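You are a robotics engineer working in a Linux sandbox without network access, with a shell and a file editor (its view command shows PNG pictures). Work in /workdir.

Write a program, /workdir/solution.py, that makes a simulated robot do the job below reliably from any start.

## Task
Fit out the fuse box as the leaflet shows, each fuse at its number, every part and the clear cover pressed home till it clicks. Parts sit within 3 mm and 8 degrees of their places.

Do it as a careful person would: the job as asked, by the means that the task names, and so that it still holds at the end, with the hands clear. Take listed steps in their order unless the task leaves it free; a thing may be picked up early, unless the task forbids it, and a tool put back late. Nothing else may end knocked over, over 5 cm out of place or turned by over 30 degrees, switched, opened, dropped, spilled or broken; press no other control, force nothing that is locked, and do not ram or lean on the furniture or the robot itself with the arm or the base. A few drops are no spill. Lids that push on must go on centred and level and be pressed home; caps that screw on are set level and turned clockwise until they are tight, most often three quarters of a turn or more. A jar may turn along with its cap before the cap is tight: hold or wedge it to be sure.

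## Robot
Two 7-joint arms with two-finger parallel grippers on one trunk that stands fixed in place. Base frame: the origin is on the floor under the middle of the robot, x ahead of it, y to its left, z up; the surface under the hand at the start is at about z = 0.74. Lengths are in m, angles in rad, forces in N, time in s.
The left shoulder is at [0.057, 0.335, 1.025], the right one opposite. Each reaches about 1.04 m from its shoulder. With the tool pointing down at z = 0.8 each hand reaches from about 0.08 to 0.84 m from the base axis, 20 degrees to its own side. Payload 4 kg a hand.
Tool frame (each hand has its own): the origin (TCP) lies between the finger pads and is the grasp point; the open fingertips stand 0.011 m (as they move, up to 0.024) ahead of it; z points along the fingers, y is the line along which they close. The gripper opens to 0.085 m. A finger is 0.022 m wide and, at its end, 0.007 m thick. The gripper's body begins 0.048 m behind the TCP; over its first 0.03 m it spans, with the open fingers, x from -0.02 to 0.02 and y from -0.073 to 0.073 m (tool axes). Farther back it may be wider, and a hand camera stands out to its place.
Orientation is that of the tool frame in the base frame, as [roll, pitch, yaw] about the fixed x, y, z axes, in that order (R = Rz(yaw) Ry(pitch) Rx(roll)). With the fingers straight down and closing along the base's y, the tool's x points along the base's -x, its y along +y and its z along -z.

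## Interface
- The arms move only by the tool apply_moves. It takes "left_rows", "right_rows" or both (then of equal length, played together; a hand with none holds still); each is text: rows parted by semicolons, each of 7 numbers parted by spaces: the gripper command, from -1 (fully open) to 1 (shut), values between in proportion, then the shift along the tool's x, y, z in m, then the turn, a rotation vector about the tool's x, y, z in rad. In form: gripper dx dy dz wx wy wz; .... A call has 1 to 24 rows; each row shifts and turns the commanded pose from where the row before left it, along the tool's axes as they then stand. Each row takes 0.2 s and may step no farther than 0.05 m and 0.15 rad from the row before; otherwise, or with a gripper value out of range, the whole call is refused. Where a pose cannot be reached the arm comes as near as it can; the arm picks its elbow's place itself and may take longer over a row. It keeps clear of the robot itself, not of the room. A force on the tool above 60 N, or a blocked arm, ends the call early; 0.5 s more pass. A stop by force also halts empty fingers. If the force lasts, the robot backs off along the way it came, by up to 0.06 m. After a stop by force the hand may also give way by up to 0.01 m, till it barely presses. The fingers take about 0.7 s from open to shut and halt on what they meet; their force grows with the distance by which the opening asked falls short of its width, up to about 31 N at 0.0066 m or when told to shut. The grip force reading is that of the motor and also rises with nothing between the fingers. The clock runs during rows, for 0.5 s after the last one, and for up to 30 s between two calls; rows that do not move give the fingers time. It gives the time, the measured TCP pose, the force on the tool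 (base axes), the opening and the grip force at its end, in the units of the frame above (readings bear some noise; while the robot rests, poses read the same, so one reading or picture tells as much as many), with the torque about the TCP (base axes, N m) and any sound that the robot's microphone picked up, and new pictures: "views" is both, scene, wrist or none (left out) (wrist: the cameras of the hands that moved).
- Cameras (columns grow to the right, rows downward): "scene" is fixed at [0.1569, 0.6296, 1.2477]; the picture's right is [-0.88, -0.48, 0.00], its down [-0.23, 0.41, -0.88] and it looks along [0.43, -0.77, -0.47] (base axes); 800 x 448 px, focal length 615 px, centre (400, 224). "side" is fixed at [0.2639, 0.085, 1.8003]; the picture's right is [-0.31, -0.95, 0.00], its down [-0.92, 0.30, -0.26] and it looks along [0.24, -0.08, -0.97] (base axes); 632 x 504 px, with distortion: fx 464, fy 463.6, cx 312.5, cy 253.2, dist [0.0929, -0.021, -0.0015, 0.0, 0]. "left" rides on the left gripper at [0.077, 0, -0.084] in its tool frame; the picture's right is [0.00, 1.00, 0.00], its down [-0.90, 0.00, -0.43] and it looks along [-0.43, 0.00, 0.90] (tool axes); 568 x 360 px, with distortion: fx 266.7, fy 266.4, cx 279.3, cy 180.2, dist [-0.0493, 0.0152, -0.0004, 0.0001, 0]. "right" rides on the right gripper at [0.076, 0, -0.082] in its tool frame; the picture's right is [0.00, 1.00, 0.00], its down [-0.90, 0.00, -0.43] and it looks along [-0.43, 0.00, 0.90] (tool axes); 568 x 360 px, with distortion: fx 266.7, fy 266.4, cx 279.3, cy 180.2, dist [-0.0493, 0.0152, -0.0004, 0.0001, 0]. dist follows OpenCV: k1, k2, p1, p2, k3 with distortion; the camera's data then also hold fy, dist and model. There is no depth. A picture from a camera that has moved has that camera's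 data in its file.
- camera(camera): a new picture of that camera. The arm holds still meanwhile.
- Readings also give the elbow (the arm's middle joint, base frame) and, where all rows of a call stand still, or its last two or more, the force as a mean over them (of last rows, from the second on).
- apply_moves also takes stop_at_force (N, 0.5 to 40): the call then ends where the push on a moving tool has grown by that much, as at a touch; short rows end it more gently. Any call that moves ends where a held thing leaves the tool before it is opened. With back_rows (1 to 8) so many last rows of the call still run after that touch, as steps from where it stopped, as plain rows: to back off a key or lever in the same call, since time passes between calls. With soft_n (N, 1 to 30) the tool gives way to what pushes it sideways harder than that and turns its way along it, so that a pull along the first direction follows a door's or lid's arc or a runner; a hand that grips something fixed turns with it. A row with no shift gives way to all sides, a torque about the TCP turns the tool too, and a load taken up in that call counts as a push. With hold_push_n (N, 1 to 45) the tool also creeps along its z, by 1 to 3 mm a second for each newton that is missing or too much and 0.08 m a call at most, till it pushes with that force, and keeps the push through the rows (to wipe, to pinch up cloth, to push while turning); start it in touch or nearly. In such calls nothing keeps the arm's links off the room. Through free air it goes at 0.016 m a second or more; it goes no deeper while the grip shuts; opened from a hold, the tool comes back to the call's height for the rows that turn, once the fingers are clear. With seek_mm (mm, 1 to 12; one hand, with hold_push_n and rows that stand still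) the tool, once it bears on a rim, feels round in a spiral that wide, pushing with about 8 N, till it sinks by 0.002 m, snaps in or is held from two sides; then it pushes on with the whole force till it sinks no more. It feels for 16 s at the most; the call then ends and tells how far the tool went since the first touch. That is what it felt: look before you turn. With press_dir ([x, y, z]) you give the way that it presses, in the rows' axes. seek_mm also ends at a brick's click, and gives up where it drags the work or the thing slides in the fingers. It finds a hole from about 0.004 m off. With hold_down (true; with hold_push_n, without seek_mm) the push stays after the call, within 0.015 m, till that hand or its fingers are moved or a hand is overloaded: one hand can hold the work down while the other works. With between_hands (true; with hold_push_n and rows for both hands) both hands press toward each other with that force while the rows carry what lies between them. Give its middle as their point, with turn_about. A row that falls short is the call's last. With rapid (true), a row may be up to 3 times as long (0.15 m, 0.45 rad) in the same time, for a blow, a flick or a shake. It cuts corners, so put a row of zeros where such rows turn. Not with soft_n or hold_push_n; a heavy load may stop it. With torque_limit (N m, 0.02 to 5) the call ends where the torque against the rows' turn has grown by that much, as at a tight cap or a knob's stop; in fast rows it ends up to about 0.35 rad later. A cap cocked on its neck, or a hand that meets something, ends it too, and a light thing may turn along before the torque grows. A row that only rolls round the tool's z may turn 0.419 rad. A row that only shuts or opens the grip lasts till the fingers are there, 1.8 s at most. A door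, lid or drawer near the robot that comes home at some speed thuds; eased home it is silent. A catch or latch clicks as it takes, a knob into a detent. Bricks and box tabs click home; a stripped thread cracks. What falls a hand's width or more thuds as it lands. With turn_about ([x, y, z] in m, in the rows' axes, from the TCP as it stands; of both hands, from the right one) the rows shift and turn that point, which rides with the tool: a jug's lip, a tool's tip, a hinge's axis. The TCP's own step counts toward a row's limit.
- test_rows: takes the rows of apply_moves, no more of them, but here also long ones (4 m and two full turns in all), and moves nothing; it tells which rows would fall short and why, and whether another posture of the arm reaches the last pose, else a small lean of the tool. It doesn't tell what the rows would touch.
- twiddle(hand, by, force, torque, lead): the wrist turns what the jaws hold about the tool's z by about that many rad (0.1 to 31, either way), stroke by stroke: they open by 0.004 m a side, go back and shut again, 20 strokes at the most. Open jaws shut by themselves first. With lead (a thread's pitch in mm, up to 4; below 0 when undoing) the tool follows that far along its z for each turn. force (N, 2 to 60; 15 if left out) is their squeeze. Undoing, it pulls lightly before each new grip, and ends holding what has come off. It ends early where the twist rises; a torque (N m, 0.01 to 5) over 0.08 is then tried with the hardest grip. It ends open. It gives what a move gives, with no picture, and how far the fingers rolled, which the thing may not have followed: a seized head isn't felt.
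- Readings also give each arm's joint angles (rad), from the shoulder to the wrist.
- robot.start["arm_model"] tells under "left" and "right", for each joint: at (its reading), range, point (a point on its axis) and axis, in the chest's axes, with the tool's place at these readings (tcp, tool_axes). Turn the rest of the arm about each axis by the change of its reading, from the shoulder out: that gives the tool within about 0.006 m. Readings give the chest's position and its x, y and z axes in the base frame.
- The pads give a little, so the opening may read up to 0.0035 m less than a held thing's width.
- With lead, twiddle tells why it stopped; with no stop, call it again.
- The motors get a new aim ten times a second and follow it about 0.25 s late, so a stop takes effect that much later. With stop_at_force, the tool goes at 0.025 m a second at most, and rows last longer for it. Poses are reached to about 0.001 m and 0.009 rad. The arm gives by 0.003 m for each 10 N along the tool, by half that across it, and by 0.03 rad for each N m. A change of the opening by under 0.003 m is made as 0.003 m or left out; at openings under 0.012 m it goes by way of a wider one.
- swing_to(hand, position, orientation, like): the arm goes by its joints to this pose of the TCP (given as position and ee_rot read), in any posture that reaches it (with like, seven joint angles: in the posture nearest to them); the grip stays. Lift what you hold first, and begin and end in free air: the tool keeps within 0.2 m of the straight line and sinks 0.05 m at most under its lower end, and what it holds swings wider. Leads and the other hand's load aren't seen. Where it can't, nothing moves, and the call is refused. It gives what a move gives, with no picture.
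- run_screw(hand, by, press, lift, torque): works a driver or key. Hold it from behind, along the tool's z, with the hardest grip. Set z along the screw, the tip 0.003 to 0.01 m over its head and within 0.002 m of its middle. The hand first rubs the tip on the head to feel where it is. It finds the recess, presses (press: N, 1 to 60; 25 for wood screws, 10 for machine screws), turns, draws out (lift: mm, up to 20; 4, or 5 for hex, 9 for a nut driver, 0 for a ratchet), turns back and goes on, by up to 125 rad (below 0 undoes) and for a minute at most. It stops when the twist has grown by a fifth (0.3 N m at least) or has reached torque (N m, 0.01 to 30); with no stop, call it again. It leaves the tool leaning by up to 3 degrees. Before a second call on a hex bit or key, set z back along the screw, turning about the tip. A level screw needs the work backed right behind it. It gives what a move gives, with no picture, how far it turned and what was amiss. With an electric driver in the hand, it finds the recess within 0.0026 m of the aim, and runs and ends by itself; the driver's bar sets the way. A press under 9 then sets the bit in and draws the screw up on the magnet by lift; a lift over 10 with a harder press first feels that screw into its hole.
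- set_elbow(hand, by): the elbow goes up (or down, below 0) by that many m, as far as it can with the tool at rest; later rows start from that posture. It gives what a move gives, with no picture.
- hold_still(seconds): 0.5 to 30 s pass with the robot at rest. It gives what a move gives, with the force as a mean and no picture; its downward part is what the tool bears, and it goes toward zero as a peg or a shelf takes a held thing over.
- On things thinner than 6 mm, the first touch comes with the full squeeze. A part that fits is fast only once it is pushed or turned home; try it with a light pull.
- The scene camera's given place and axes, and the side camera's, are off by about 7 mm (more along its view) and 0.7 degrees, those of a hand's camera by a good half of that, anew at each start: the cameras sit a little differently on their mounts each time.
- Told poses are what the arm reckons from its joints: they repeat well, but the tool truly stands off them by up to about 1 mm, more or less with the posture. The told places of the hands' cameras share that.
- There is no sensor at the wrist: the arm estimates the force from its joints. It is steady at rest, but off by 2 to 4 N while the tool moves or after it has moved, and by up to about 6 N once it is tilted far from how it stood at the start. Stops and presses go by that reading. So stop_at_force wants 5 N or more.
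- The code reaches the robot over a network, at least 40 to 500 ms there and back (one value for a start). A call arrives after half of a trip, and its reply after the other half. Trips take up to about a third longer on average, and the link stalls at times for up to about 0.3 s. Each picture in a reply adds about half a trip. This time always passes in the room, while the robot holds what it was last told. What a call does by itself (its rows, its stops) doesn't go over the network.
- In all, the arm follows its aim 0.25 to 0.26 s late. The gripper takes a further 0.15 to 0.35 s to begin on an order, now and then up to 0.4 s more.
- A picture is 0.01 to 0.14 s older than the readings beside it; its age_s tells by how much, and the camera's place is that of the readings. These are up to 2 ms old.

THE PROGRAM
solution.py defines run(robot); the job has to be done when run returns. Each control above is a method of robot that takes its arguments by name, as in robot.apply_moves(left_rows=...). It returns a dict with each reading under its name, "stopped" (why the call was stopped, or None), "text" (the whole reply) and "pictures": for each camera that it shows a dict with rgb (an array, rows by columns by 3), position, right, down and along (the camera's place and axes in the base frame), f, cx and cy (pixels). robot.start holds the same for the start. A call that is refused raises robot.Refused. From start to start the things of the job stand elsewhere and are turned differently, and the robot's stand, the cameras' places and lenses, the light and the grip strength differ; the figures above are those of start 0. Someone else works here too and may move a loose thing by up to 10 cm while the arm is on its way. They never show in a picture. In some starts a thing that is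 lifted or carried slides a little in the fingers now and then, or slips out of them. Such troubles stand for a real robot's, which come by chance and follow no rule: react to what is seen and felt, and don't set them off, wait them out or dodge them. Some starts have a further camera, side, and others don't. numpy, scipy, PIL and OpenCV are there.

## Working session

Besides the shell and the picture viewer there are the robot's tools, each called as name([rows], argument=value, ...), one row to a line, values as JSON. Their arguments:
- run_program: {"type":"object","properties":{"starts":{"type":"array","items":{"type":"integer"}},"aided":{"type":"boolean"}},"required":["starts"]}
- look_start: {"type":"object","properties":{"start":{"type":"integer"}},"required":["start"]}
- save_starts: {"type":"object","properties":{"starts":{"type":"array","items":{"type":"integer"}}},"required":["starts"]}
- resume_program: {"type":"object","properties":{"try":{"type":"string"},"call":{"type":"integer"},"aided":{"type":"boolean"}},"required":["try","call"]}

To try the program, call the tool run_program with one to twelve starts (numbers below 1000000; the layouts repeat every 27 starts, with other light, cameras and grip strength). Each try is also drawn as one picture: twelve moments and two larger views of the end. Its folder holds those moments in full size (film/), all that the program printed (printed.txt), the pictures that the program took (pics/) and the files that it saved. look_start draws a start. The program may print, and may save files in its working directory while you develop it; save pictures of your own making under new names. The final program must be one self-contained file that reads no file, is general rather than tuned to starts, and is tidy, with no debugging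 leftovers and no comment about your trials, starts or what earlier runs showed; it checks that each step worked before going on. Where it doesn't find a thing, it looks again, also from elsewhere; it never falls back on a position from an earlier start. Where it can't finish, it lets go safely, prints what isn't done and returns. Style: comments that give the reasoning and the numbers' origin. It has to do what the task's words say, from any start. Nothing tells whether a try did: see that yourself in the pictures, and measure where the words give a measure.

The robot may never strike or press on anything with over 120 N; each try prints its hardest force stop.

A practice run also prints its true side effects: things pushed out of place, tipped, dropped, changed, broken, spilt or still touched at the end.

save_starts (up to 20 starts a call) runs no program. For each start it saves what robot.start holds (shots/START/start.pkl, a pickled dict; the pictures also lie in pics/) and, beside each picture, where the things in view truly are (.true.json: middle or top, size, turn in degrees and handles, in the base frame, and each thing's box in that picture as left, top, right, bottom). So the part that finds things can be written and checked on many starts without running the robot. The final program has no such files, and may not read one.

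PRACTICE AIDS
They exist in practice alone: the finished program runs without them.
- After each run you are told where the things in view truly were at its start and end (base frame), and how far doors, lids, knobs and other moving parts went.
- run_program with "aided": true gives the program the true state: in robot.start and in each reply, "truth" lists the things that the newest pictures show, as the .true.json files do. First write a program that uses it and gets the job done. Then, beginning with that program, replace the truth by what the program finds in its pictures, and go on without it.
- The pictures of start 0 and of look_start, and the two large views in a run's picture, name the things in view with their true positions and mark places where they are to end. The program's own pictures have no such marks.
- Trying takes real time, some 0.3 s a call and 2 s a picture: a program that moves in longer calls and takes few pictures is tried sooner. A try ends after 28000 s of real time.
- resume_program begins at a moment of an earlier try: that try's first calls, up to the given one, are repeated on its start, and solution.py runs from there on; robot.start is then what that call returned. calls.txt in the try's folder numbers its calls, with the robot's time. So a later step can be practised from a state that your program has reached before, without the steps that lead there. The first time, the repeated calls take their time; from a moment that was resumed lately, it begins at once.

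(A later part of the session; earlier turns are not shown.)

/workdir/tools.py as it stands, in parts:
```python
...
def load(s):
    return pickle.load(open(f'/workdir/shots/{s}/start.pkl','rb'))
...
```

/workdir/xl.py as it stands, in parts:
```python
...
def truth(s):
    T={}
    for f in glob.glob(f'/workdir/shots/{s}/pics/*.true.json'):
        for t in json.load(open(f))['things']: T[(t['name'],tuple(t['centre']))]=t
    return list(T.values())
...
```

```bash
cd /workdir && cat src/e_parts.py src/f_bench.py
```

```text
# ---------------------------------------------------------------- the parts

class Kind:
    """A kind of part, with sizes in mm as measured in close pictures. Its frame has the origin in
    the middle of the body, x along the width, y through the thickness and z away from the pins."""

    def __init__(self, name, colours, size, pins, grip):
        self.name, self.colours = name, colours
        self.size = np.array(size) * MM
        self.width, self.thickness, self.height = self.size
        self.body = Shape(np.eye(4), self.size / 2)
        pins = Shape.spans(*pins).moved(frame(-Z * self.height / 2)) if pins else Shape()
        self.shape = self.body + pins
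        self.looks = [(self.body, colours), (pins, NEUTRAL)]        # what a camera sees of it
        self.pin_length = -self.shape.corners()[:, 2].min() - self.height / 2
        self.radius = np.linalg.norm(self.shape.corners(), axis=1).max()
        self.grip = grip * MM       # how far above the body's foot the fingertips take it


def blades(inner, outer, length, rows=(0,)):
    return [((side * inner, side * outer), (y - 0.6, y + 0.6), (-length, 0)) for side in (-1, 1) for y in rows]


FUSES = {amps: Kind(f"{colour} {amps} A fuse", {colour: 1, "white": 0.4}, (19.6, 5.6, 13.3), blades(1.7, 7.4, 6.7), 9.5)
         for amps, colour in {30: "green", 20: "yellow", 15: "blue", 10: "red", 5: "orange", 3: "purple"}.items()}
BLACK_RELAY, WHITE_RELAY = (Kind(f"{name} relay", {name: 1, "grey": grey}, (22, 15, 25.3),
                                 blades(2.1, 8, 7.7, (-4, 4)), 18) for name, grey in (("black", 0.45), ("white", 0.6)))
IGNITER = Kind("igniter", {"blue": 1}, (53.3, 24, 35.5), [((-14.5, 14.5), (-6, 6), (-11.5, 0))], 20)
DIODE = Kind("diode", {"brown": 1}, (18, 10.6, 17), blades(1.7, 7.2, 7), 12)
FLASHER = Kind("flasher", dict(white=1, grey=1, black=0.7), (28, 28, 33), blades(1.7, 9.1, 9), 20)
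# Its can mirrors the wood on both flanks and so looks narrower than its dark base.
FLASHER.looks[:1] = [(Can.spans(((-11.5, 11.5), (-11.5, 11.5), (-11.5, 16.5))), FLASHER.colours),
                     (Can.spans(((-14.5, 14.5), (-14.5, 14.5), (-16.5, -11.5))), dict(black=1, grey=0.4))]
COVER = Kind("cover", dict(grey=1, white=1, blue=0.5), (31, 135, 27), [], 15)      # the blue plate shows through it
COVER.looks = [(Shape.spans(((-15.5, 15.5), (-67.5, 67.5), (12, 13.5))), COVER.colours)]        # its walls hardly show
KINDS = [*FUSES.values(), BLACK_RELAY, WHITE_RELAY, FLASHER, IGNITER, DIODE, COVER]

# The ways to rest on a level top; where the pins point sideways, they point along y.
FLAT, UPRIGHT, HEAD_DOWN = frame(turn=X * np.pi / 2), np.eye(4), frame(turn=X * np.pi)
ON_EDGE = FLAT @ frame(turn=Z * np.pi / 2)
HALF_TURN = frame(turn=Z * np.pi)       # every part looks and fits the same after this
RANDOM = np.random.default_rng(0)


def resting(kind, rest, floor):
    """The pose of a part that rests that way on the floor. On a rack, an upright one has its pins in a slot."""
    bearing = kind.body if rest is UPRIGHT and floor > TABLE + 12 * MM else kind.shape
    return shifted(rest, Z * (floor - bearing.moved(rest).corners()[:, 2].min()))


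class Sight:
    """The pixels of one view round a place, as rays, and how well each suits each piece of a part."""

    def __init__(self, view, kind, middle, bench):
        pitch, reach = place(inverse(view.pose), middle)[2] / view.focal[0], 1.25 * kind.radius + 6 * MM
        stride = int(reach / pitch / 60) + 1
        columns, rows = (np.arange(max(at - reach / pitch, 0), min(at + reach / pitch, size), stride).astype(int)
                         for at, size in zip(view.pixels(middle), view.size))
        patch = np.ix_(rows, columns)
        self.eye, self.kind, self.rays = view.eye, kind, view.rays(grid(rows, columns)[:, ::-1])
        self.pixel_area = (stride * pitch) ** 2

        def depth(shape):
            return (shape.near(middle, 2 * reach) + view.fingers).depths(self.eye, self.rays).min(0)

        self.screen, self.suits = depth(bench.fixtures(view.hand)), []
        for _, colours in kind.looks:
            suit = 2 * cv2.GaussianBlur(view.shows(colours), (0, 0), 0.8)[patch].ravel() - 1
            # A colour that the fingers or a fixture could have given says nothing for the part.
            alike = np.isfinite(depth(bench.lookalikes(view, colours)))
            # The bright pins often mirror the wood, so it counts less against them.
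            suit = np.maximum(suit, -0.5) if colours is NEUTRAL else suit
            self.suits.append(np.where(alike, np.minimum(suit, 0), suit))

    def covered(self, poses, picks=slice(None), grown=0.0):
        """For each piece of the part and each pose, the rays that meet this piece first."""
        rays = self.rays[picks]
        depths = np.array([shape.grown(grown).moved(poses).depths(self.eye, rays)
                           .reshape(-1, len(shape.poses), len(rays)).min(1) for shape, _ in self.kind.looks])
        return (depths == depths.min(0)) & (depths < self.screen[picks])

    def scores(self, poses, picks=slice(None)):
        """The area that suits the part at each pose, less the area that doesn't."""
        return self.pixel_area * sum(hit @ suit[picks] for hit, suit in zip(self.covered(poses, picks), self.suits))

    def ranks(self, poses):
        """Like scores, but quicker: only a sample of the rays on which the poses differ is cast."""
        hits = self.covered(poses[:6])
        picks = np.flatnonzero((hits != hits[:, :1]).any((0, 1)))
        return max(1, len(picks) / 400) * self.scores(poses, RANDOM.permutation(np.r_[picks, 0])[:400])

    def contrast(self, pose):
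        """The area of the body that is in sight, and how much better its colour suits there than
        in a band round it (1 at best)."""
        inside = self.covered(pose)[0, 0]
        near, far = (self.covered(pose, grown=by * MM).any((0, 1)) for by in (2, 5))
        inner, outer = (self.suits[0][zone].sum() / max(zone.sum(), 1) for zone in (inside, far & ~near))
        return inside.sum() * self.pixel_area, (inner - outer) / 2


def polish(sights, pose, axes, spread, rounds, fault=lambda poses: 0):
    """Improves a pose by the cross-entropy method: random steps (mm and degrees, in the given axes,
    about the part's middle), of which the best set the next round's middle and spread."""
    pivot = frame(pose[:3, 3], turn_of(axes))

    def stepped(steps):
        return pivot @ frame(steps[..., :3], steps[..., 3:]) @ inverse(pivot) @ pose

    mean, scatter = np.zeros(6), np.diag((spread * np.repeat([MM, DEG], 3)) ** 2)
    for _ in range(rounds):
        steps = RANDOM.multivariate_normal(np.zeros(6), scatter, 24, method="eigh", check_valid="ignore")
        steps = np.stack([steps, -steps], 1).reshape(-1, 6)
        poses = stepped(mean + steps)
        best = steps[np.argsort(fault(poses) - sum(sight.ranks(poses) for sight in sights))[:10]]
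        mean, scatter = mean + best.mean(0), 0.3 * scatter + 0.7 * best.T @ best / len(best)
    return stepped(mean)


class Part:
    """A loose part near a place, with the pose that suits the three best views of it."""

    def __init__(self, kind, middle, views, bench, careful=False):
        self.kind = kind
        self.views = sorted((view for view in views if view.faces(middle)), key=lambda view: view.rating(middle))[:3]
        sights = [Sight(view, kind, middle, bench) for view in self.views]
        fixtures = bench.fixtures(self.views[0].hand).near(middle, 3 * kind.radius)

        def scores(poses):
            return sum(sight.scores(poses) for sight in sights)

        def merit(fit):
            # Nearly all parts lie flat, so another way of resting has to suit a twentieth better.
            return scores(fit[0])[0] * (1 if fit[2] is FLAT else 0.95)

        floor = 1 - fixtures.depths(np.r_[middle[:2], 1], -Z[None]).min()
        floors = {floor, self.views[0].hand.box[2, 3] - BOX_HEIGHT} if floor > TABLE + 5 * MM else {floor}
        rests = [UPRIGHT] if kind is COVER else [FLAT, UPRIGHT, HEAD_DOWN] + [ON_EDGE] * (kind is not FLASHER)
        headings = frame(np.r_[middle[:2], 0], np.outer(np.arange(0, 180, 15) * DEG, Z))
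        roll, shift, fits = 30 * (kind is FLASHER), 2 + 0.08 * kind.radius / MM, []
        for rest, floor in itertools.product(rests, floors):
            pose = resting(kind, rest, floor)
            first = headings[sum(sight.ranks(headings @ pose) for sight in sights).argmax()]
            # The body's outline hardly tells which end has the pins, so all four ways get a chance.
            for quarter in range(4 if abs(rest[2, 2]) < 0.5 else 1):
                axes = first @ frame(turn=Z * quarter * np.pi / 2)
                spread = [shift, shift, 0, 0, roll * (rest is FLAT), 8]
                fits.append((polish(sights, axes @ pose, axes, spread, 4), rest is FLAT, rest))
        likely = sorted(fits, key=merit)[-4:]
        fits = [(polish(sights, pose, level_axes(pose), [0.8, 0.8, 0, 0, roll * flat / 2, 2], 8), flat, rest)
                for pose, flat, rest in likely[-2:]]
        self.pose, _, self.rest = max(fits, key=merit)
        box = self.views[0].hand.box
        self.crowded = kind.shape.gaps(self.pose, (RACKS + HARDWARE).moved(box))[0] < 3 * MM
        if self.crowded and len(sights) > 1 and careful:
            # It may lean on what it touches. It can neither sink into that nor float above it.
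            slotless = (TABLE_TOP + HARDWARE).moved(box).near(middle, 3 * kind.radius)

            def fault(poses):
                sunk = -np.minimum(kind.body.gaps(poses, fixtures), kind.shape.gaps(poses, slotless))
                afloat = kind.shape.gaps(poses, fixtures)
                return len(sights) * kind.radius * (1.5 * np.maximum(sunk - MM, 0) + 0.7 * np.maximum(afloat - MM, 0))

            poses = np.array([polish(sights, shifted(pose, 3 * MM * Z), np.eye(4), [2, 2, 2.5, 18, 18, 8], 16, fault)
                              for pose, _, _ in likely + fits])
            worth = scores(poses) - fault(poses)
            if worth.max() > 1.03 * (scores(self.pose) - fault(self.pose))[0]:
                self.pose, self.rest = poses[worth.argmax()], None
        self.score = scores(self.pose)[0] / len(sights)
        self.area, self.quality = self.standing_out(sights)

    def standing_out(self, sights):
        areas, contrasts = np.transpose([sight.contrast(self.pose) for sight in sights])
        return areas.max(), areas @ contrasts / max(areas.sum(), 1e-9)

    @property
    def middle(self):
        return self.pose[:3, 3]

    def shape(self):
        return self.kind.shape.moved(self.pose)


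def level_axes(pose):
    """Level axes whose y points the way of the part's pins."""
    return frame(turn=Z * np.arctan2(pose[0, 2], -pose[1, 2]))


# ---------------------------------------------------------------- the bench

LEAFLET_WIDTH, LEAFLET_HEIGHT, LEAFLET_LEAN = 0.424, 0.30, 25 * DEG


class Bench:
    """All that is known of the table: the box with its fixtures, the leaflet and the loose parts.
    Each hand has its own pose of the box, since each arm has its own small errors."""

    def __init__(self):
        self.leaflet, self.loose = Shape(), []
        self.seated = []        # (kind, pose in the box's frame)

    def fixtures(self, hand):
        return sum((kind.body.moved(pose) for kind, pose in self.seated), FIXTURES).moved(hand.box) + self.leaflet

    def lookalikes(self, view, colours):
        """The known things that may show one of these colours."""
        known = [(HOUSING + BOLTS + CABLE, NEUTRAL), (PLATE, NEUTRAL | {"blue": 1})]
        known += [(kind.body.moved(pose), kind.colours | NEUTRAL) for kind, pose in self.seated]
        alike = sum((shape for shape, shown in known if set(shown) & set(colours)), Shape())
        return (alike.moved(view.hand.box) + view.fingers + self.leaflet).grown(1.2 * MM)

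    def find_leaflet(self, views):
        """Finds its lower edge: the longest straight line behind the box where wood gives way to paper."""
        xs, ys = np.arange(views[0].hand.box[0, 3] + 0.125, 1.05, 2 * MM), np.arange(-0.7, 0.7, 4 * MM)
        points = []
        for view in views:
            wood, paper = (view.plan(view.shows(names), frame(Z * TABLE), xs, ys) > 0.5
                           for names in (dict(wood=1), dict(white=1, grey=1)))
            rows, columns = np.nonzero(wood[:-4] & paper[2:-2] & paper[4:])
            edge = np.c_[xs[rows + 1], ys[columns], np.full(len(rows), TABLE)]
            points.append(edge[view.sees(edge)])
        points, lines = np.concatenate(points), []
        for yaw in np.arange(-30, 30, 0.5) * DEG:
            local = place(frame(turn=-Z * yaw), points)
            counts, bounds = np.histogram(local[:, 0], np.arange(0.3, 1.4, 4 * MM))
            lines.append((counts.max(), yaw, local[np.abs(local[:, 0] - bounds[counts.argmax()] - 2 * MM) < 4 * MM]))
        count, yaw, line = max(lines, key=lambda entry: entry[0])
        if count < 50:
            return False
        # Of the points on that line, those of the leaflet are the most that its width can span.
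        along = np.sort(line[:, 1])
        ends = np.searchsorted(along, along + LEAFLET_WIDTH + 4 * MM)
        first = (ends - np.arange(len(along))).argmax()
        a, b = along[first], along[ends[first] - 1]
        self.foot = foot = frame(turn=Z * yaw) @ frame((np.median(line[:, 0]), (a + b) / 2, TABLE))
        half = max(LEAFLET_WIDTH - (b - a) / 2, LEAFLET_WIDTH / 2) + 3 * MM
        # It stands like a tent, so all that is behind its face counts as solid.
        face = foot @ frame(turn=Y * LEAFLET_LEAN) @ frame((0.11, 0, LEAFLET_HEIGHT / 2))
        self.leaflet = Shape(face, (0.11, half, LEAFLET_HEIGHT / 2))
        return True

    def blobs(self, view):
        """(kind, place) for each patch in the view that has a kind's colour, about its size and wood round it."""
        pitch = 2 * MM
        xs, ys = (np.arange(-0.3, 0.3, pitch) + at for at in view.eye[:2])
        points = np.stack(np.meshgrid(xs, ys, TABLE, indexing="ij"), -1)[:, :, 0]
        spots = np.float32(view.pixels(points))
        inside = ((spots > 1) & (spots < view.size - 2)).all(-1)

        wood = cv2.remap(view.materials["wood"], spots, None, cv2.INTER_LINEAR) * inside
        for kind in KINDS:
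            colour = cv2.remap(view.shows(kind.colours), spots, None, cv2.INTER_LINEAR) * inside
            shown = colour > 0.3
            colour[shown] *= ~self.lookalikes(view, kind.colours).grown(MM).hides(points[shown], view.eye)
            core = np.ones((int(kind.size.min() * 0.45 / pitch) + 1,) * 2)
            _, labels, stats, centres = cv2.connectedComponentsWithStats(
                cv2.morphologyEx(np.uint8(colour > 0.42), cv2.MORPH_OPEN, core))
            faces = np.prod(kind.size) / kind.size
            areas = stats[:, cv2.CC_STAT_AREA] * pitch ** 2
            least = faces.max() if kind is COVER or kind is FLASHER else faces.min()
            for label in np.flatnonzero((0.35 * least < areas) & (areas < 2 * faces.sum())):
                patch = labels == label
                near, far = (cv2.dilate(np.uint8(patch), np.ones((size, size))) for size in (5, 15))
                if colour[patch].mean() - 2 * colour[far > near].mean() < 0.45 or wood[far > near].mean() < 0.2:
                    continue
                column, row = centres[label]
                ray = np.array([[xs[0] + row * pitch, ys[0] + column * pitch, TABLE]]) - view.eye
                raised = self.fixtures(view.hand).moved(frame(Z * max(kind.size.min() / 2, 5 * MM)))
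                middle = view.eye + ray[0] * raised.depths(view.eye, ray).min()
                if view.faces(middle):
                    yield kind, middle, view.rating(middle)

    def notice(self, views):
        """Brings the list of loose parts up to date with these views."""
        for part in list(self.loose):
            sights = [Sight(view, part.kind, part.middle, self) for view in views if view.faces(part.middle)]
            area, quality = part.standing_out(sights) if sights else (0, 1)
            if area > 0.6 * part.area and quality < 0.4:
                self.loose.remove(part)
        found = []
        for kind, middle, _ in sorted((blob for view in views for blob in self.blobs(view)), key=lambda b: b[2]):
            known = self.loose + [part for part in found if part.kind is kind and part.quality > 0.55]
            if not any(part.shape().near(middle, 4 * MM).poses.size for part in known):
                found.append(Part(kind, middle, views, self))
        self.found = found
        # Where two guesses claim one patch, the one that explains more of it wins.
        for part in sorted(found, key=lambda part: -part.score):
            others = sum((other.kind.body.moved(other.pose) for other in self.loose), Shape())
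            if part.quality > 0.55 and part.kind.body.gaps(part.pose, others)[0] > -3 * MM:
                self.loose.append(part)
```

```bash
cd /workdir && cat solution.py; cat xl.py; ls; ls runs old old/src tmp
```

```text
import sys; sys.path.insert(0,'/workdir')
from xl import *
OB=Shape.spans(((200,1100),(-700,700),(700,775)))
def go(h,T,tag):
    c=h.reply['clock']
    if not h.reach(T,OB):
        print('fail',tag,h.reply['text'][-150:].replace('\n','|')); h.unwind(OB)
        if not h.reach(T,OB): print('fail again',tag); return
    open('log.txt','a').write(f"{tag} {h.reply['clock']-c:.1f} {np.array(h.reply[h.name+'_joint angles'])}\n")
    shot(h,tag)
def run(robot):
    L=Hand(robot,'left'); R=Hand(robot,'right'); L.reach(shifted(L.pose,(0,.25,-.05)),OB)
    T=truth(start_no())
    for h,views in ((R,[(.40,-.50,.3,0,-20),(.40,-.22,.3,0,-20),(.57,-.06,.26,0,-5),(.57,-.06,.2,-90,-45),(.57,-.06,.2,-180,-30),(.57,-.06,.2,-270,20),(.73,-.18,.3,-180,-22),(.73,-.5,.3,-180,-22)]),
                    (L,[(.40,.36,.3,0,-20),(.40,.08,.3,0,-20),(.57,-.02,.26,0,-5),(.57,-.02,.2,-90,5),(.57,-.02,.2,-180,-30),(.73,.08,.3,-180,-22),(.73,.36,.3,-180,-22)])):
        for k,(x,y,d,yaw,lean) in enumerate(views):
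            go(h,looking_at(np.array([x,y,.74 if d==.3 else .77]),d,yaw*DEG,lean*DEG),f'sv_{h.name[0]}{k}')
        mine=sorted([(i,t) for i,t in enumerate(T) if (t['centre'][1]>0)==(h is L)],key=lambda e:e[1]['centre'][0])
        for j,(yaw,lean) in enumerate([(-180,-22),(-90,10 if h is L else -45)]):
            for i,t in mine[::-1 if j==0 else 1]:
                c=np.array(t['centre']); far=c[0]>.74
                g=looking_at(c,.19 if far or 'cover' in t['name'] else .16,yaw*DEG,(lean-(20 if far and j==0 else 0))*DEG)
                g=shifted(g,(min(0,.74-g[0,3]),0,max(0,.835-g[2,3])))
                go(h,g,f'p{i:02d}_{j}')
        h.reach(h.rest,OB)
# experiment helpers on top of core
from core import *
import pickle,time,os,glob,json
np.set_printoptions(suppress=True,precision=2,linewidth=170)
def shot(h,tag):
    pic=h.robot.camera(camera=h.name)['pictures'][h.name]
    pickle.dump(dict(pic=pic,p=h.pose[:3,3],R=h.pose[:3,:3],w=h.opening,hand=h.name),open(tag+'.pkl','wb'))
    return View(pic,h)
class H:
    def __init__(s,name='right',mount=None): s.name=name; s.mount=np.zeros(6) if mount is None else np.array(mount,float)
def mk(f,hs):
    d=pickle.load(open(f,'rb')); h=hs[d['hand']] if isinstance(hs,dict) else hs
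    h.pose=np.eye(4); h.pose[:3,:3]=d['R']; h.pose[:3,3]=d['p']; h.opening=d['w']; v=View(d['pic'],h); v.file=f; return v
def truth(s):
    T={}
    for f in glob.glob(f'/workdir/shots/{s}/pics/*.true.json'):
        for t in json.load(open(f))['things']: T[(t['name'],tuple(t['centre']))]=t
    return list(T.values())
def start_no(): return int(os.getcwd().split('start')[-1])
def save(name,rgb,sc=1,gam=1):
    im=(255*(np.clip(rgb,0,255)/255)**gam).astype(np.uint8)
    if sc!=1: im=cv2.resize(im,None,fx=sc,fy=sc,interpolation=cv2.INTER_CUBIC if sc>1 else cv2.INTER_AREA)
    cv2.imwrite(name,im[...,::-1])
def tile(ims,cols):
    h=max(i.shape[0] for i in ims); w=max(i.shape[1] for i in ims)
    ims=[cv2.copyMakeBorder(i,0,h-i.shape[0],0,w-i.shape[1],0) for i in ims]
    while len(ims)%cols: ims.append(np.zeros_like(ims[0]))
    return np.vstack([np.hstack(ims[i:i+cols]) for i in range(0,len(ims),cols)])
def rundir(s): return glob.glob(f'/workdir/runs/02[45]_start{s}')[0]
def hands(s):
    C=pickle.load(open('/workdir/tmp/cal.pkl','rb')); hs={}
    for n in('left','right'):
        m,b=C.get((s,n),(None,C[s,'right' if (s,'right') in C else 'left'][1])); hs[n]=H(n,m); hs[n].box=b
    return hs
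def views(s,pat='*'):
    hs=hands(s); return [mk(f,hs) for f in sorted(glob.glob(f'{rundir(s)}/{pat}.pkl'))]
SS=[1,2,6,7,9,11,14,15,20,23,26]
def draw(im,v,shape,col=(0,255,0),sc=1,off=(0,0)):
    C=shape.corners().reshape(-1,8,3)
    for c in C:
        if (place(inverse(v.pose),c)[:,2]<.02).any(): continue
        for a in range(8):
            for b in (1,2,4):
                if not a&b:
                    p=(v.pixels(np.linspace(c[a],c[a|b],6))-off+.5)*sc-.5
                    if np.abs(p).max()<3000: cv2.polylines(im,[np.int32(p*16)],False,col,1,cv2.LINE_AA,4)
def crop(v,at,r,sc,shapes=(),gam=.7):
    u=np.round(v.pixels(np.array(at))).astype(int); u=np.clip(u,0,v.size); im=cv2.copyMakeBorder(v.rgb,r,r,r,r,0)[u[1]:u[1]+2*r,u[0]:u[0]+2*r]
    im=np.uint8(np.clip(cv2.resize(255*(im/255)**gam,None,fx=sc,fy=sc,interpolation=cv2.INTER_CUBIC),0,255))
    for s,c in zip(shapes,[(0,255,0),(255,0,255),(0,255,255)]): draw(im,v,s,c,sc,u-r)
    return im
PAL=dict(wood=(225,215,190),black=(0,0,0),grey=(120,120,120),white=(255,255,255),green=(0,200,0),blue=(0,80,255),purple=(170,0,220),red=(255,0,0),brown=(120,50,0),orange=(255,140,0),yellow=(255,255,0))
def classmap(v): return sum(m[...,None]*np.float32(PAL[k]) for k,m in v.materials.items())
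def kind_of(t):
    n=t['name'].split(); return next(k for k in KINDS if k.name.split()[-1]==n[-1] and (n[-1] not in('fuse','relay') or k.name.split()[0]==n[0]))
def ctr(p): return place(p.pose,-Z*p.kind.pin_length/2)
RN={id(None):'free',id(FLAT):'flat',id(UPRIGHT):'up',id(HEAD_DOWN):'down',id(ON_EDGE):'edge'}
__pycache__
ba.py
build.sh
core.py
explib.py
mont.py
old
pics
runs
shots
solution.py
src
start0
t1.py
t2.py
t3.py
t4.py
t_cal.py
tmp
tools.py
vis.py
xl.py
old:
core.py
src
xl.py

old/src:
a_base.py
b_hand.py
c_see.py
d_box.py
e_parts.py

runs:
003_start4
004_start0
005_start0
006_start0
007_start0
008_start0
008_start1
008_start2
008_start3
009_start0
010_start0
011_start0
012_start0
013_start0
014_start0
015_start0
016_start0
017_start0
018_start0
019_start0
020_start0
021_start0
022_start0
023_start1
023_start10
023_start11
023_start14
023_start15
023_start2
023_start20
023_start23
023_start26
023_start6
023_start7
023_start9
024_start1
025_start11
025_start14
025_start15
025_start2
025_start20
025_start23
025_start26
025_start6
025_start7
025_start9

tmp:
a.png
a1.png
a7.png
b.png
ba.pkl
cal.pkl
cal.py
col.py
d_dio0.png
d_dio1.png
d_dio2.png
d_fuse0.png
d_fuse1.png
d_fuse2.png
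d_ign0.png
d_ign1.png
d_ign2.png
d_relay0.png
d_relay1.png
d_relay2.png
f1.py
f2.py
f3.py
f4.py
m1.py
m2.py
m3.py
m4.py
m5.py
m6.py
m7.py
m8.py
m9.py
o1
o2
prof
side0.png
side1.png
side2.png
two.sh
```

View /workdir/start0/pics/000_scene.png

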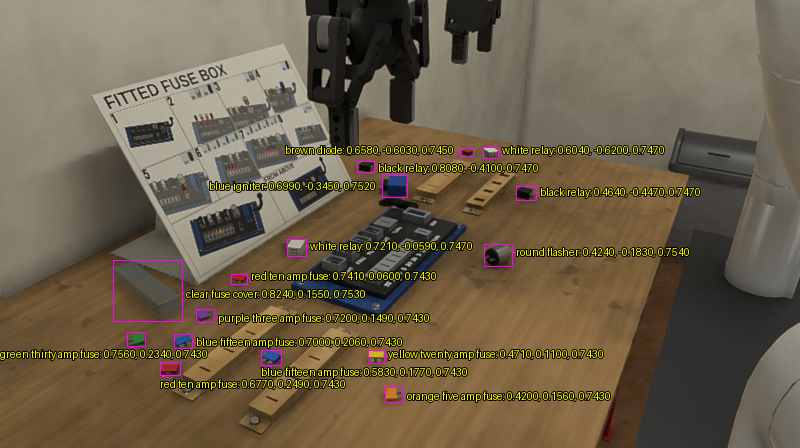

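View /workdir/start0/pics/000_side.png

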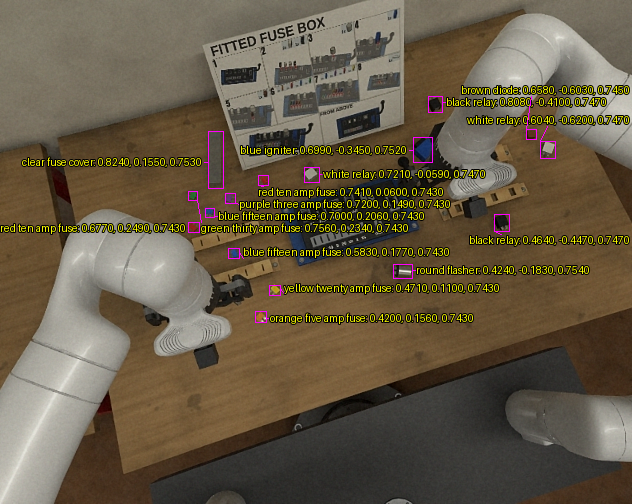

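```bash
cd /workdir && grep -n "leaning_grip" -A14 old/src/e_parts.py | head -50; ls runs/022_start0 runs/021_start0 runs/017_start0; cat runs/022_start0/calls.txt | tail -30 | cut -c1-260
```

```text
58:def leaning_grip(kind, lean):
59-    """The tool's pose in the part's frame for a grip across the width, leaning by so much from the
60-    part's axis. One corner of each fingertip just clears the table that the part lies on."""
61-    tool = pointing_down((0, 0, 0), np.pi / 2, lean)
62-    depth = min(kind.thickness / 2 - 0.4 * MM, 9 * MM)
63-    tool[:3, 3] = np.array([0, depth, kind.grip]) - place(tool, (-0.011, 0, tip_reach(kind.width)))
64-    return tool
runs/017_start0:
above.pkl
above.png
calls.txt
film
film.png
left.pkl
left.png
pics
printed.txt
solution.py

runs/021_start0:
calls.txt
film
film.png
pics
printed.txt
solution.py

runs/022_start0:
calls.txt
film
film.png
pics
printed.txt
solution.py
73 99.9 s apply_moves
74 101.0 s apply_moves
75 102.0 s apply_moves
76 104.0 s apply_moves
77 107.7 s apply_moves
78 108.0 s camera
79 109.1 s apply_moves
80 110.3 s apply_moves
81 111.2 s apply_moves
82 113.2 s apply_moves
83 117.0 s apply_moves
84 117.3 s camera
85 118.4 s apply_moves
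86 119.3 s apply_moves
87 120.3 s apply_moves
88 122.2 s apply_moves
89 126.0 s apply_moves
90 126.2 s camera
91 127.4 s apply_moves
92 128.3 s apply_moves
93 129.3 s apply_moves
94 131.3 s apply_moves
95 135.4 s apply_moves
96 135.6 s camera
97 136.7 s apply_moves
98 137.7 s apply_moves
99 138.7 s apply_moves
100 140.7 s apply_moves
101 144.4 s apply_moves
102 144.8 s camera
```

```bash
cd /workdir && cat runs/022_start0/printed.txt | tail -40 | cut -c1-250; cat runs/025_start7/log.txt | head -40; python -c "
import pickle
d=pickle.load(open('shots/0/start.pkl','rb'))
print(d.keys()); print(d['text'][:1500]); import pprint; pprint.pprint(d['arm_model']['right'])
"
```

```text
-1 1 from [-1.11  1.08  9.38] [0.27 0.78 2.36] [0.42 0.03 0.35] w 19.5 F [-3.7 -1.2 13.8] t 76.5 ['heard: snap']
      sweep [0.27 0.83 2.22] [0.31 0.03 0.35] w 19.5 F [-2.   0.  13.3] t 80.3 []
 t None in tool [-5.   -0.92 28.29] world [0.548, -0.076, 0.776] yaw -90.0 tilt 1 w 19.5
0 1 from [-0.52  0.03  9.79] [0.56 0.59 5.08] [ 0.2  -0.42  0.37] w 19.5 F [-4.  -2.4 14. ] t 85.6 []
      sweep [0.12 0.56 2.28] [-0.09 -0.08  0.34] w 19.5 F [-4.6 -2.1 14. ] t 89.4 ['heard: snap']
 t None in tool [-5.19 -0.08 28.48] world [0.547, -0.076, 0.776] yaw -90.0 tilt 0 w 19.5
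1 1 from [1.65 0.58 8.98] [1.28 1.01 6.26] [ 0.71 -0.08  0.46] w 19.5 F [-4.3 -2.8 15.2] t 94.8 []
      sweep [0.56 0.93 2.22] [0.31 0.18 0.49] w 19.5 F [-5.  -1.  12.9] t 98.5 ['heard: snap']
 t None in tool [-4.92 -0.63 28.24] world [0.548, -0.076, 0.776] yaw -90.0 tilt 2 w 19.5
-2 1 from [-1.78  1.46  9.58] [-0.22  0.93  2.24] [ 0.08 -0.18 -0.  ] w 19.5 F [-2.6 -1.2 12.5] t 104.0 ['heard: snap']
      sweep [-0.12  0.98  2.28] [ 0.2  -0.18 -0.  ] w 19.5 F [-1.7 -0.2 13.8] t 107.7 []
 t None in tool [-4.84 -0.33 28.27] world [0.547, -0.076, 0.776] yaw -90.0 tilt 2 w 19.5
-1 2.2 from [-2.11  2.66  9.11] [-0.16  2.11  2.12] [0.02 0.08 0.38] w 19.5 F [-2.9 -2.3 12.9] t 113.2 ['heard: snap']
      sweep [-0.22  2.08  2.1 ] [-0.03 -0.02  0.38] w 19.5 F [-2.7 -2.2 13.2] t 117.0 []
 t None in tool [-4.83 -0.41 28.06] world [0.547, -0.075, 0.776] yaw -90.0 tilt 5 w 19.5
-1 -0.2 from [-1.15 -0.67 10.07] [-0.6  -0.09  7.36] [ 0.71 -0.18  0.23] w 19.5 F [-4.1 -1.  13.4] t 122.2 []
      sweep [-0.23  0.26  7.2 ] [ 0.83 -0.32  0.2 ] w 19.5 F [-2.6 -0.9 14.3] t 126.0 []
 t None in tool [-4.33 -0.44 26.69] world [0.547, -0.078, 0.782] yaw -90.0 tilt 7 w 19.5
0.7 2.2 from [0.31 2.23 9.34] [0.96 2.31 5.26] [ 0.71 -0.42  0.37] w 19.5 F [-3.3 -0.3 14.2] t 131.3 []
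      sweep [0.42 2.16 2.34] [0.37 0.02 0.52] w 19.5 F [-3.5 -0.7 12.6] t 135.4 []
 t None in tool [-5.17 -0.77 27.37] world [0.548, -0.075, 0.777] yaw -90.0 tilt 5 w 19.5
-2 0 from [-2.58  0.78  9.58] [-0.42  1.16  2.42] [ 0.6  -0.28  0.11] w 19.5 F [-3.1 -0.2 14.4] t 140.7 []
      sweep [-0.48  1.16  2.34] [ 0.37 -0.18  0.17] w 19.5 F [-2.5  0.  12.7] t 144.4 []
 t None in tool [-5.17 -0.69 27.37] world [0.547, -0.076, 0.777] yaw -90.0 tilt 3 w 19.5
sv_r0 5.6 [-0.84  0.69 -0.82  1.53  0.5   1.49  3.07]
sv_r1 3.2 [-0.33  0.73 -0.98  1.59  0.4   1.44  2.42]
sv_r2 2.3 [ 0.11  0.9  -0.85  1.13  0.57  1.43  2.27]
sv_r3 4.6 [-0.52  1.06 -0.9   1.61 -0.06  0.67  1.59]
sv_r4 3.8 [ 1.21  0.66  0.74  1.95 -0.46  0.27 -0.26]
sv_r5 3.9 [ 0.64  0.79  0.7   1.54 -0.94  1.12 -1.17]
sv_r6 3.8 [ 0.61  0.74  0.63  1.32 -0.47  0.84  0.07]
sv_r7 2.8 [-0.07  0.72  0.45  1.3  -0.58  0.87  0.68]
p12_0 3.4 [ 0.44  0.81  0.23  1.71 -0.83 -0.08  0.52]
p08_0 2.3 [ 0.26  0.74  0.46  1.66 -0.71  0.51  0.61]
p10_0 2.8 [ 0.    0.67  0.34  1.77 -0.73  0.44  0.86]
p14_0 2.0 [ 0.17  0.51  0.26  2.11 -0.79  0.2   0.79]
p13_0 2.9 [ 1.47  0.77  0.94  1.92 -0.73  0.51 -0.17]
p09_0 3.9 [-0.24  0.39 -0.15  2.4  -0.52 -0.02  0.62]
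p11_0 3.3 [ 1.62  0.67  0.99  2.16 -0.79  0.39 -0.11]
p11_1 4.1 [-0.61  0.97 -0.98  2.14 -0.11  0.25  1.61]
p09_1 2.6 [-1.12  1.08 -0.89  1.62  0.06  1.07  1.96]
p13_1 3.7 [-0.45  1.   -0.92  1.91 -0.13  0.36  1.57]
p14_1 3.6 [-0.89  1.15 -0.85  1.32  0.02  1.16  1.89]
p10_1 2.8 [-0.71  1.38 -0.79  0.53  0.06  1.67  1.94]
p08_1 1.9 [-0.58  1.37 -0.8   0.58  0.03  1.55  1.84]
p12_1 2.1 [-0.4   1.34 -0.8   0.68 -0.01  1.33  1.7 ]
sv_l0 75.4 [ 2.3  -1.06  1.57  1.68  0.81  1.76  2.29]
sv_l1 2.4 [ 2.98 -1.05  1.72  1.45  0.71  1.63  1.91]
sv_l5 6.3 [ 3.06 -1.07  1.88  1.18  1.32  1.31 -1.06]
sv_l6 2.4 [ 2.44 -1.04  1.75  1.42  1.27  1.19 -0.71]
p15_0 2.1 [ 2.43 -1.12  1.87  1.66  1.45  1.02 -0.95]
p06_0 1.8 [ 2.4  -1.04  1.85  1.94  1.54  0.99 -1.24]
p07_0 1.9 [ 2.18 -1.03  1.81  2.04  1.52  0.94 -1.1 ]
p00_0 1.8 [ 2.31 -1.    1.82  2.09  1.56  0.96 -1.3 ]
p02_0 2.2 [ 2.82 -0.91  1.81  2.28  1.58  1.1  -1.97]
p05_0 1.7 [ 2.55 -0.85  1.74  2.51  1.65  1.03 -1.98]
p01_1 3.7 [ 2.28 -1.5   1.11  2.45  1.18  1.62  3.06]
p03_1 31.7 [ 2.21 -0.51  2.67  2.1   0.11  0.67 -1.16]
p04_1 2.0 [ 2.7  -0.49  2.67  2.13  0.08  0.58 -1.61]
p05_1 1.6 [ 2.81 -0.52  2.68  2.08  0.09  0.58 -1.73]
p02_1 1.7 [ 3.01 -0.62  2.64  1.89  0.19  0.65 -2.  ]
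p00_1 2.2 [ 2.59 -0.84  2.44  1.54  0.4   0.94 -1.78]
p07_1 1.6 [ 2.52 -0.87  2.45  1.47  0.4   1.   -1.67]
p06_1 1.9 [ 2.69 -0.92  2.46  1.36  0.42  1.03 -1.8 ]
dict_keys(['stopped', 'text', 'clock', 'left_position', 'left_ee_rot', 'left_wrist_force', 'left_torque', 'left_gripper_width', 'left_finger_force', 'left_joint angles', 'left_elbow', 'right_position', 'right_ee_rot', 'right_wrist_force', 'right_torque', 'right_gripper_width', 'right_finger_force', 'right_joint angles', 'right_elbow', 'chest position', 'chest axes', 'pictures', 'arm_model'])
clock: 0.0
left_position: [0.4111, 0.2055, 1.0807]
left_ee_rot: [3.14, 0.002, 3.14]
left_wrist_force: [0.0, 0.0, 0.0]
left_torque: [0.0, 0.0, 0.0]
left_gripper_width: 0.0851
left_finger_force: 0.0
left_joint angles: [-0.524, 0.328, -1.171, 1.562, 0.307, 1.452, 2.477]
left_elbow: [0.1679, 0.4029, 1.4249]
right_position: [0.4997, -0.2138, 1.0584]
right_ee_rot: [3.141, 0.0, 3.141]
right_wrist_force: [0.0, 0.0, 0.0]
right_torque: [0.0, 0.0, 0.0]
right_gripper_width: 0.0851
right_finger_force: 0.0
right_joint angles: [-0.318, 0.51, -0.962, 1.363, 0.414, 1.478, 2.522]
right_elbow: [0.2479, -0.3999, 1.3952]
chest position: [-0.0, 0.0001, 1.0247]
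chest axes: [[1.0, -0.0002, 0.0], [0.0002, 1.0, 0.0], [0.0, 0.0, 1.0]]
{'at': [-0.31748, 0.50946, -0.9608, 1.36223, 0.41364, 1.47777, 2.5227],
 'axis': [[0.0, 0.0, 1.0],
          [0.3122, 0.95, 0.0],
          [-0.4633, 0.1523, -0.873],
          [-0.5009, 0.7676, 0.3998],
          [-0.8111, -0.5775, 0.0926],
          [-0.58, 0.8146, -0.0004],
          [-0.0005, 0.0001, 1.0]],
 'point': [[0.06, -0.33, -0.1284],
           [0.0583, -0.3351, 0.0],
           [0.1538, -0.3732, 0.1837],
           [0.2481, -0.4003, 0.3699],
           [0.414, -0.2751, 0.3531],
           [0.4998, -0.2138, 0.3433],
           [0.4998, -0.2136, 0.1759]],
 'range': [[-3.05433, 3.05433],
           [-2.19911, 2.19911],
           [-3.05433, 3.05433],
           [0.03491, 2.53073],
           [-3.05433, 3.05433],
           [-2.04204, 2.04204],
           [-3.05433, 3.05433]],
 'slides': [False, False, False, False, False, False, False],
 'tcp': [0.4998, -0.2137, 0.0338],
 'tool_axes': [[-1.0, 0.0002, -0.0005],
               [0.0002, 1.0, -0.0001],
               [0.0005, -0.0001, -1.0]]}
```

```bash
cd /workdir && cat runs/022_start0/solution.py; echo ------; cat runs/017_start0/solution.py; cat runs/017_start0/printed.txt | cut -c1-400 | tail -20; ls runs/01[1-6]_start0
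```

```text
import sys; sys.path.insert(0,'/workdir')
from xl import *
def run(robot):
    L,R=hands(robot)
    S=BR@frame(np.array(FUSE_SLOTS[4])*MM); g=leaning_grip(FUSE,30*DEG); G=inverse(g); d=list(g[:3,:3].T@-Z)
    for dx,dy in [(-1,1),(0,1),(1,1),(-2,1),(-1,2.2),(-1,-.2),(.7,2.2),(-2,0)]:
        R.move(shifted(S@g,(dx*MM,dy*MM,.025)))
        p=shifted(S@g,(dx*MM,dy*MM,.0095)); R.move(p,step=.008); R.move(p); a=(inverse(S)@R.pose@G)[:3,3]*1000
        R.move(*[R.pose]*6,hold_push_n=14,press_dir=d); sp(R,f'{dx} {dy} from {a}',S,G); p=R.pose
        R.move(*[shifted(p,(x*MM,0,0)) for x in (-3,3,0)],step=.001,hold_push_n=14,press_dir=d); sp(R,f'      sweep',S,G)
        tru(R,'yellow')
------
import sys; sys.path.insert(0,'/workdir')
from xl import *
def run(robot):
    L,R=hands(robot)
    S=BR@frame(np.array(FUSE_SLOTS[4])*MM)
    g=pointing_down((0,0,.0133+tip_reach(0)),np.pi/2); G=inverse(g)
    R.move(shifted(R.pose,Z*.01),opening=0); R.move(shifted(S@g,Z*.02)); shot(R,'above'); R.move(shifted(S@g,Z*.005),step=.008); sp(R,'over',S,G)
    for k in range(10):
        r=robot.apply_moves(right_rows='1 0 0 0.0015 0 0 0'); R.read(r); sp(R,f'step {k}',S,G)
    tru(R,'yellow')
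    R.move(shifted(R.pose,Z*.02)); tru(R,'yellow'); shot(R,'left'); print(R.reply['text'])
left_position: [0.4203, 0.2807, 0.9545]
left_ee_rot: [3.14, 0.433, 1.571]
left_wrist_force: [0.4, 0.8, 1.5]
left_torque: [0.16, 0.09, 0.07]
left_gripper_width: 0.0356
left_finger_force: 0.1
left_joint angles: [-0.215, 0.29, 0.01, 1.941, -0.489, 1.066, -1.073]
left_elbow: [0.176, 0.3611, 1.4279]
right_position: [0.5473, -0.0762, 0.8175]
right_ee_rot: [-3.138, 0.002, -1.569]
right_wrist_force: [-0.7, -0.4, -1.1]
right_torque: [0.08, -0.04, 0.02]
right_gripper_width: 0.0
right_finger_force: 24.8
right_joint angles: [0.728, 0.82, 0.443, 1.449, 2.747, -0.956, 1.391]
right_elbow: [0.2948, -0.1279, 1.309]
right joints allow a turn about the tool's z of: [4.887, -1.745]
chest position: [-0.0, 0.0001, 1.0247]
chest axes: [[1.0, 0.0, 0.0], [0.0, 1.0, 0.0], [0.0, 0.0, 1.0]]
stops so far: 2, the hardest at 70 N
runs/011_start0:
calls.txt
film
film.png
l5.pkl
l5.png
pics
printed.txt
r0.pkl
r0.png
r1.pkl
r1.png
r2.pkl
r2.png
r3.pkl
r3.png
r4.pkl
r4.png
r5.pkl
r5.png
solution.py

runs/012_start0:
calls.txt
film
film.png
pics
printed.txt
r5.pkl
r5.png
solution.py

runs/013_start0:
calls.txt
film
film.png
pics
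printed.txt
solution.py

runs/014_start0:
calls.txt
film
film.png
hover.pkl
hover.png
pics
poke-1.pkl
poke-1.png
poke-2.pkl
poke-2.png
poke-3.pkl
poke-3.png
poke-4.pkl
poke-4.png
poke0.pkl
poke0.png
printed.txt
solution.py

runs/015_start0:
calls.txt
film
film.png
left.pkl
left.png
pics
printed.txt
s0.pkl
s0.png
s1.pkl
s1.png
s2.pkl
s2.png
s3.pkl
s3.png
s4.pkl
s4.png
s5.pkl
s5.png
s6.pkl
s6.png
solution.py

runs/016_start0:
calls.txt
film
film.png
left.pkl
left.png
pics
printed.txt
solution.py
```

```bash
cd /workdir && python - <<'E'
import sys
from xl import *
for s in range(27):
    T=truth(s)
    print(s,len(T),' '.join(f"{t['name'].split()[0][:2]}{t['name'].split()[-1][:2]}({t['centre'][0]*100:.0f},{t['centre'][1]*100:.0f})" for t in T if 'cover' in t['name'] or t['centre'][0]>.78 or t['centre'][0]<.36))
print(T[0])
E
```

```text
0 16 blre(81,-41) clco(82,16)
1 16 whre(79,-40) blre(84,-35) clco(71,15)
2 16 whre(81,-25) clco(76,30)
3 16 blfu(35,-2) clco(74,9)
4 16 brdi(34,-38) clco(74,18)
5 16 grfu(79,21) blig(81,-37) clco(75,10)
6 16 rofl(79,-31) clco(76,24)
7 16 blfu(31,28) rofl(79,-19) clco(70,35)
8 16 refu(36,5) clco(74,13)
9 16 blig(34,-28) clco(76,27)
10 16 clco(84,16)
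11 16 clco(72,34)
12 16 blig(82,-44) clco(73,9)
13 16 whre(34,-31) clco(82,28)
14 16 clco(78,23)
15 16 clco(74,16)
16 16 clco(73,16)
17 16 clco(84,16)
18 16 whre(79,-32) clco(77,7)
19 16 orfu(36,30) rofl(35,-32) clco(79,28)
20 16 clco(77,29)
21 16 clco(82,23)
22 16 blre(84,-25) clco(72,13)
23 16 clco(69,12)
24 16 whre(79,-32) clco(79,12)
25 16 clco(85,18)
26 16 orfu(33,34) clco(81,34)
{'name': 'green thirty amp fuse', 'centre': [0.628, 0.4, 0.757], 'size': [0.006, 0.02, 0.02], 'yaw': -90.0, 'tilt': 0, 'foot_top_z': [0.748, 0.767], 'box': [269, 203, 273, 217]}
```

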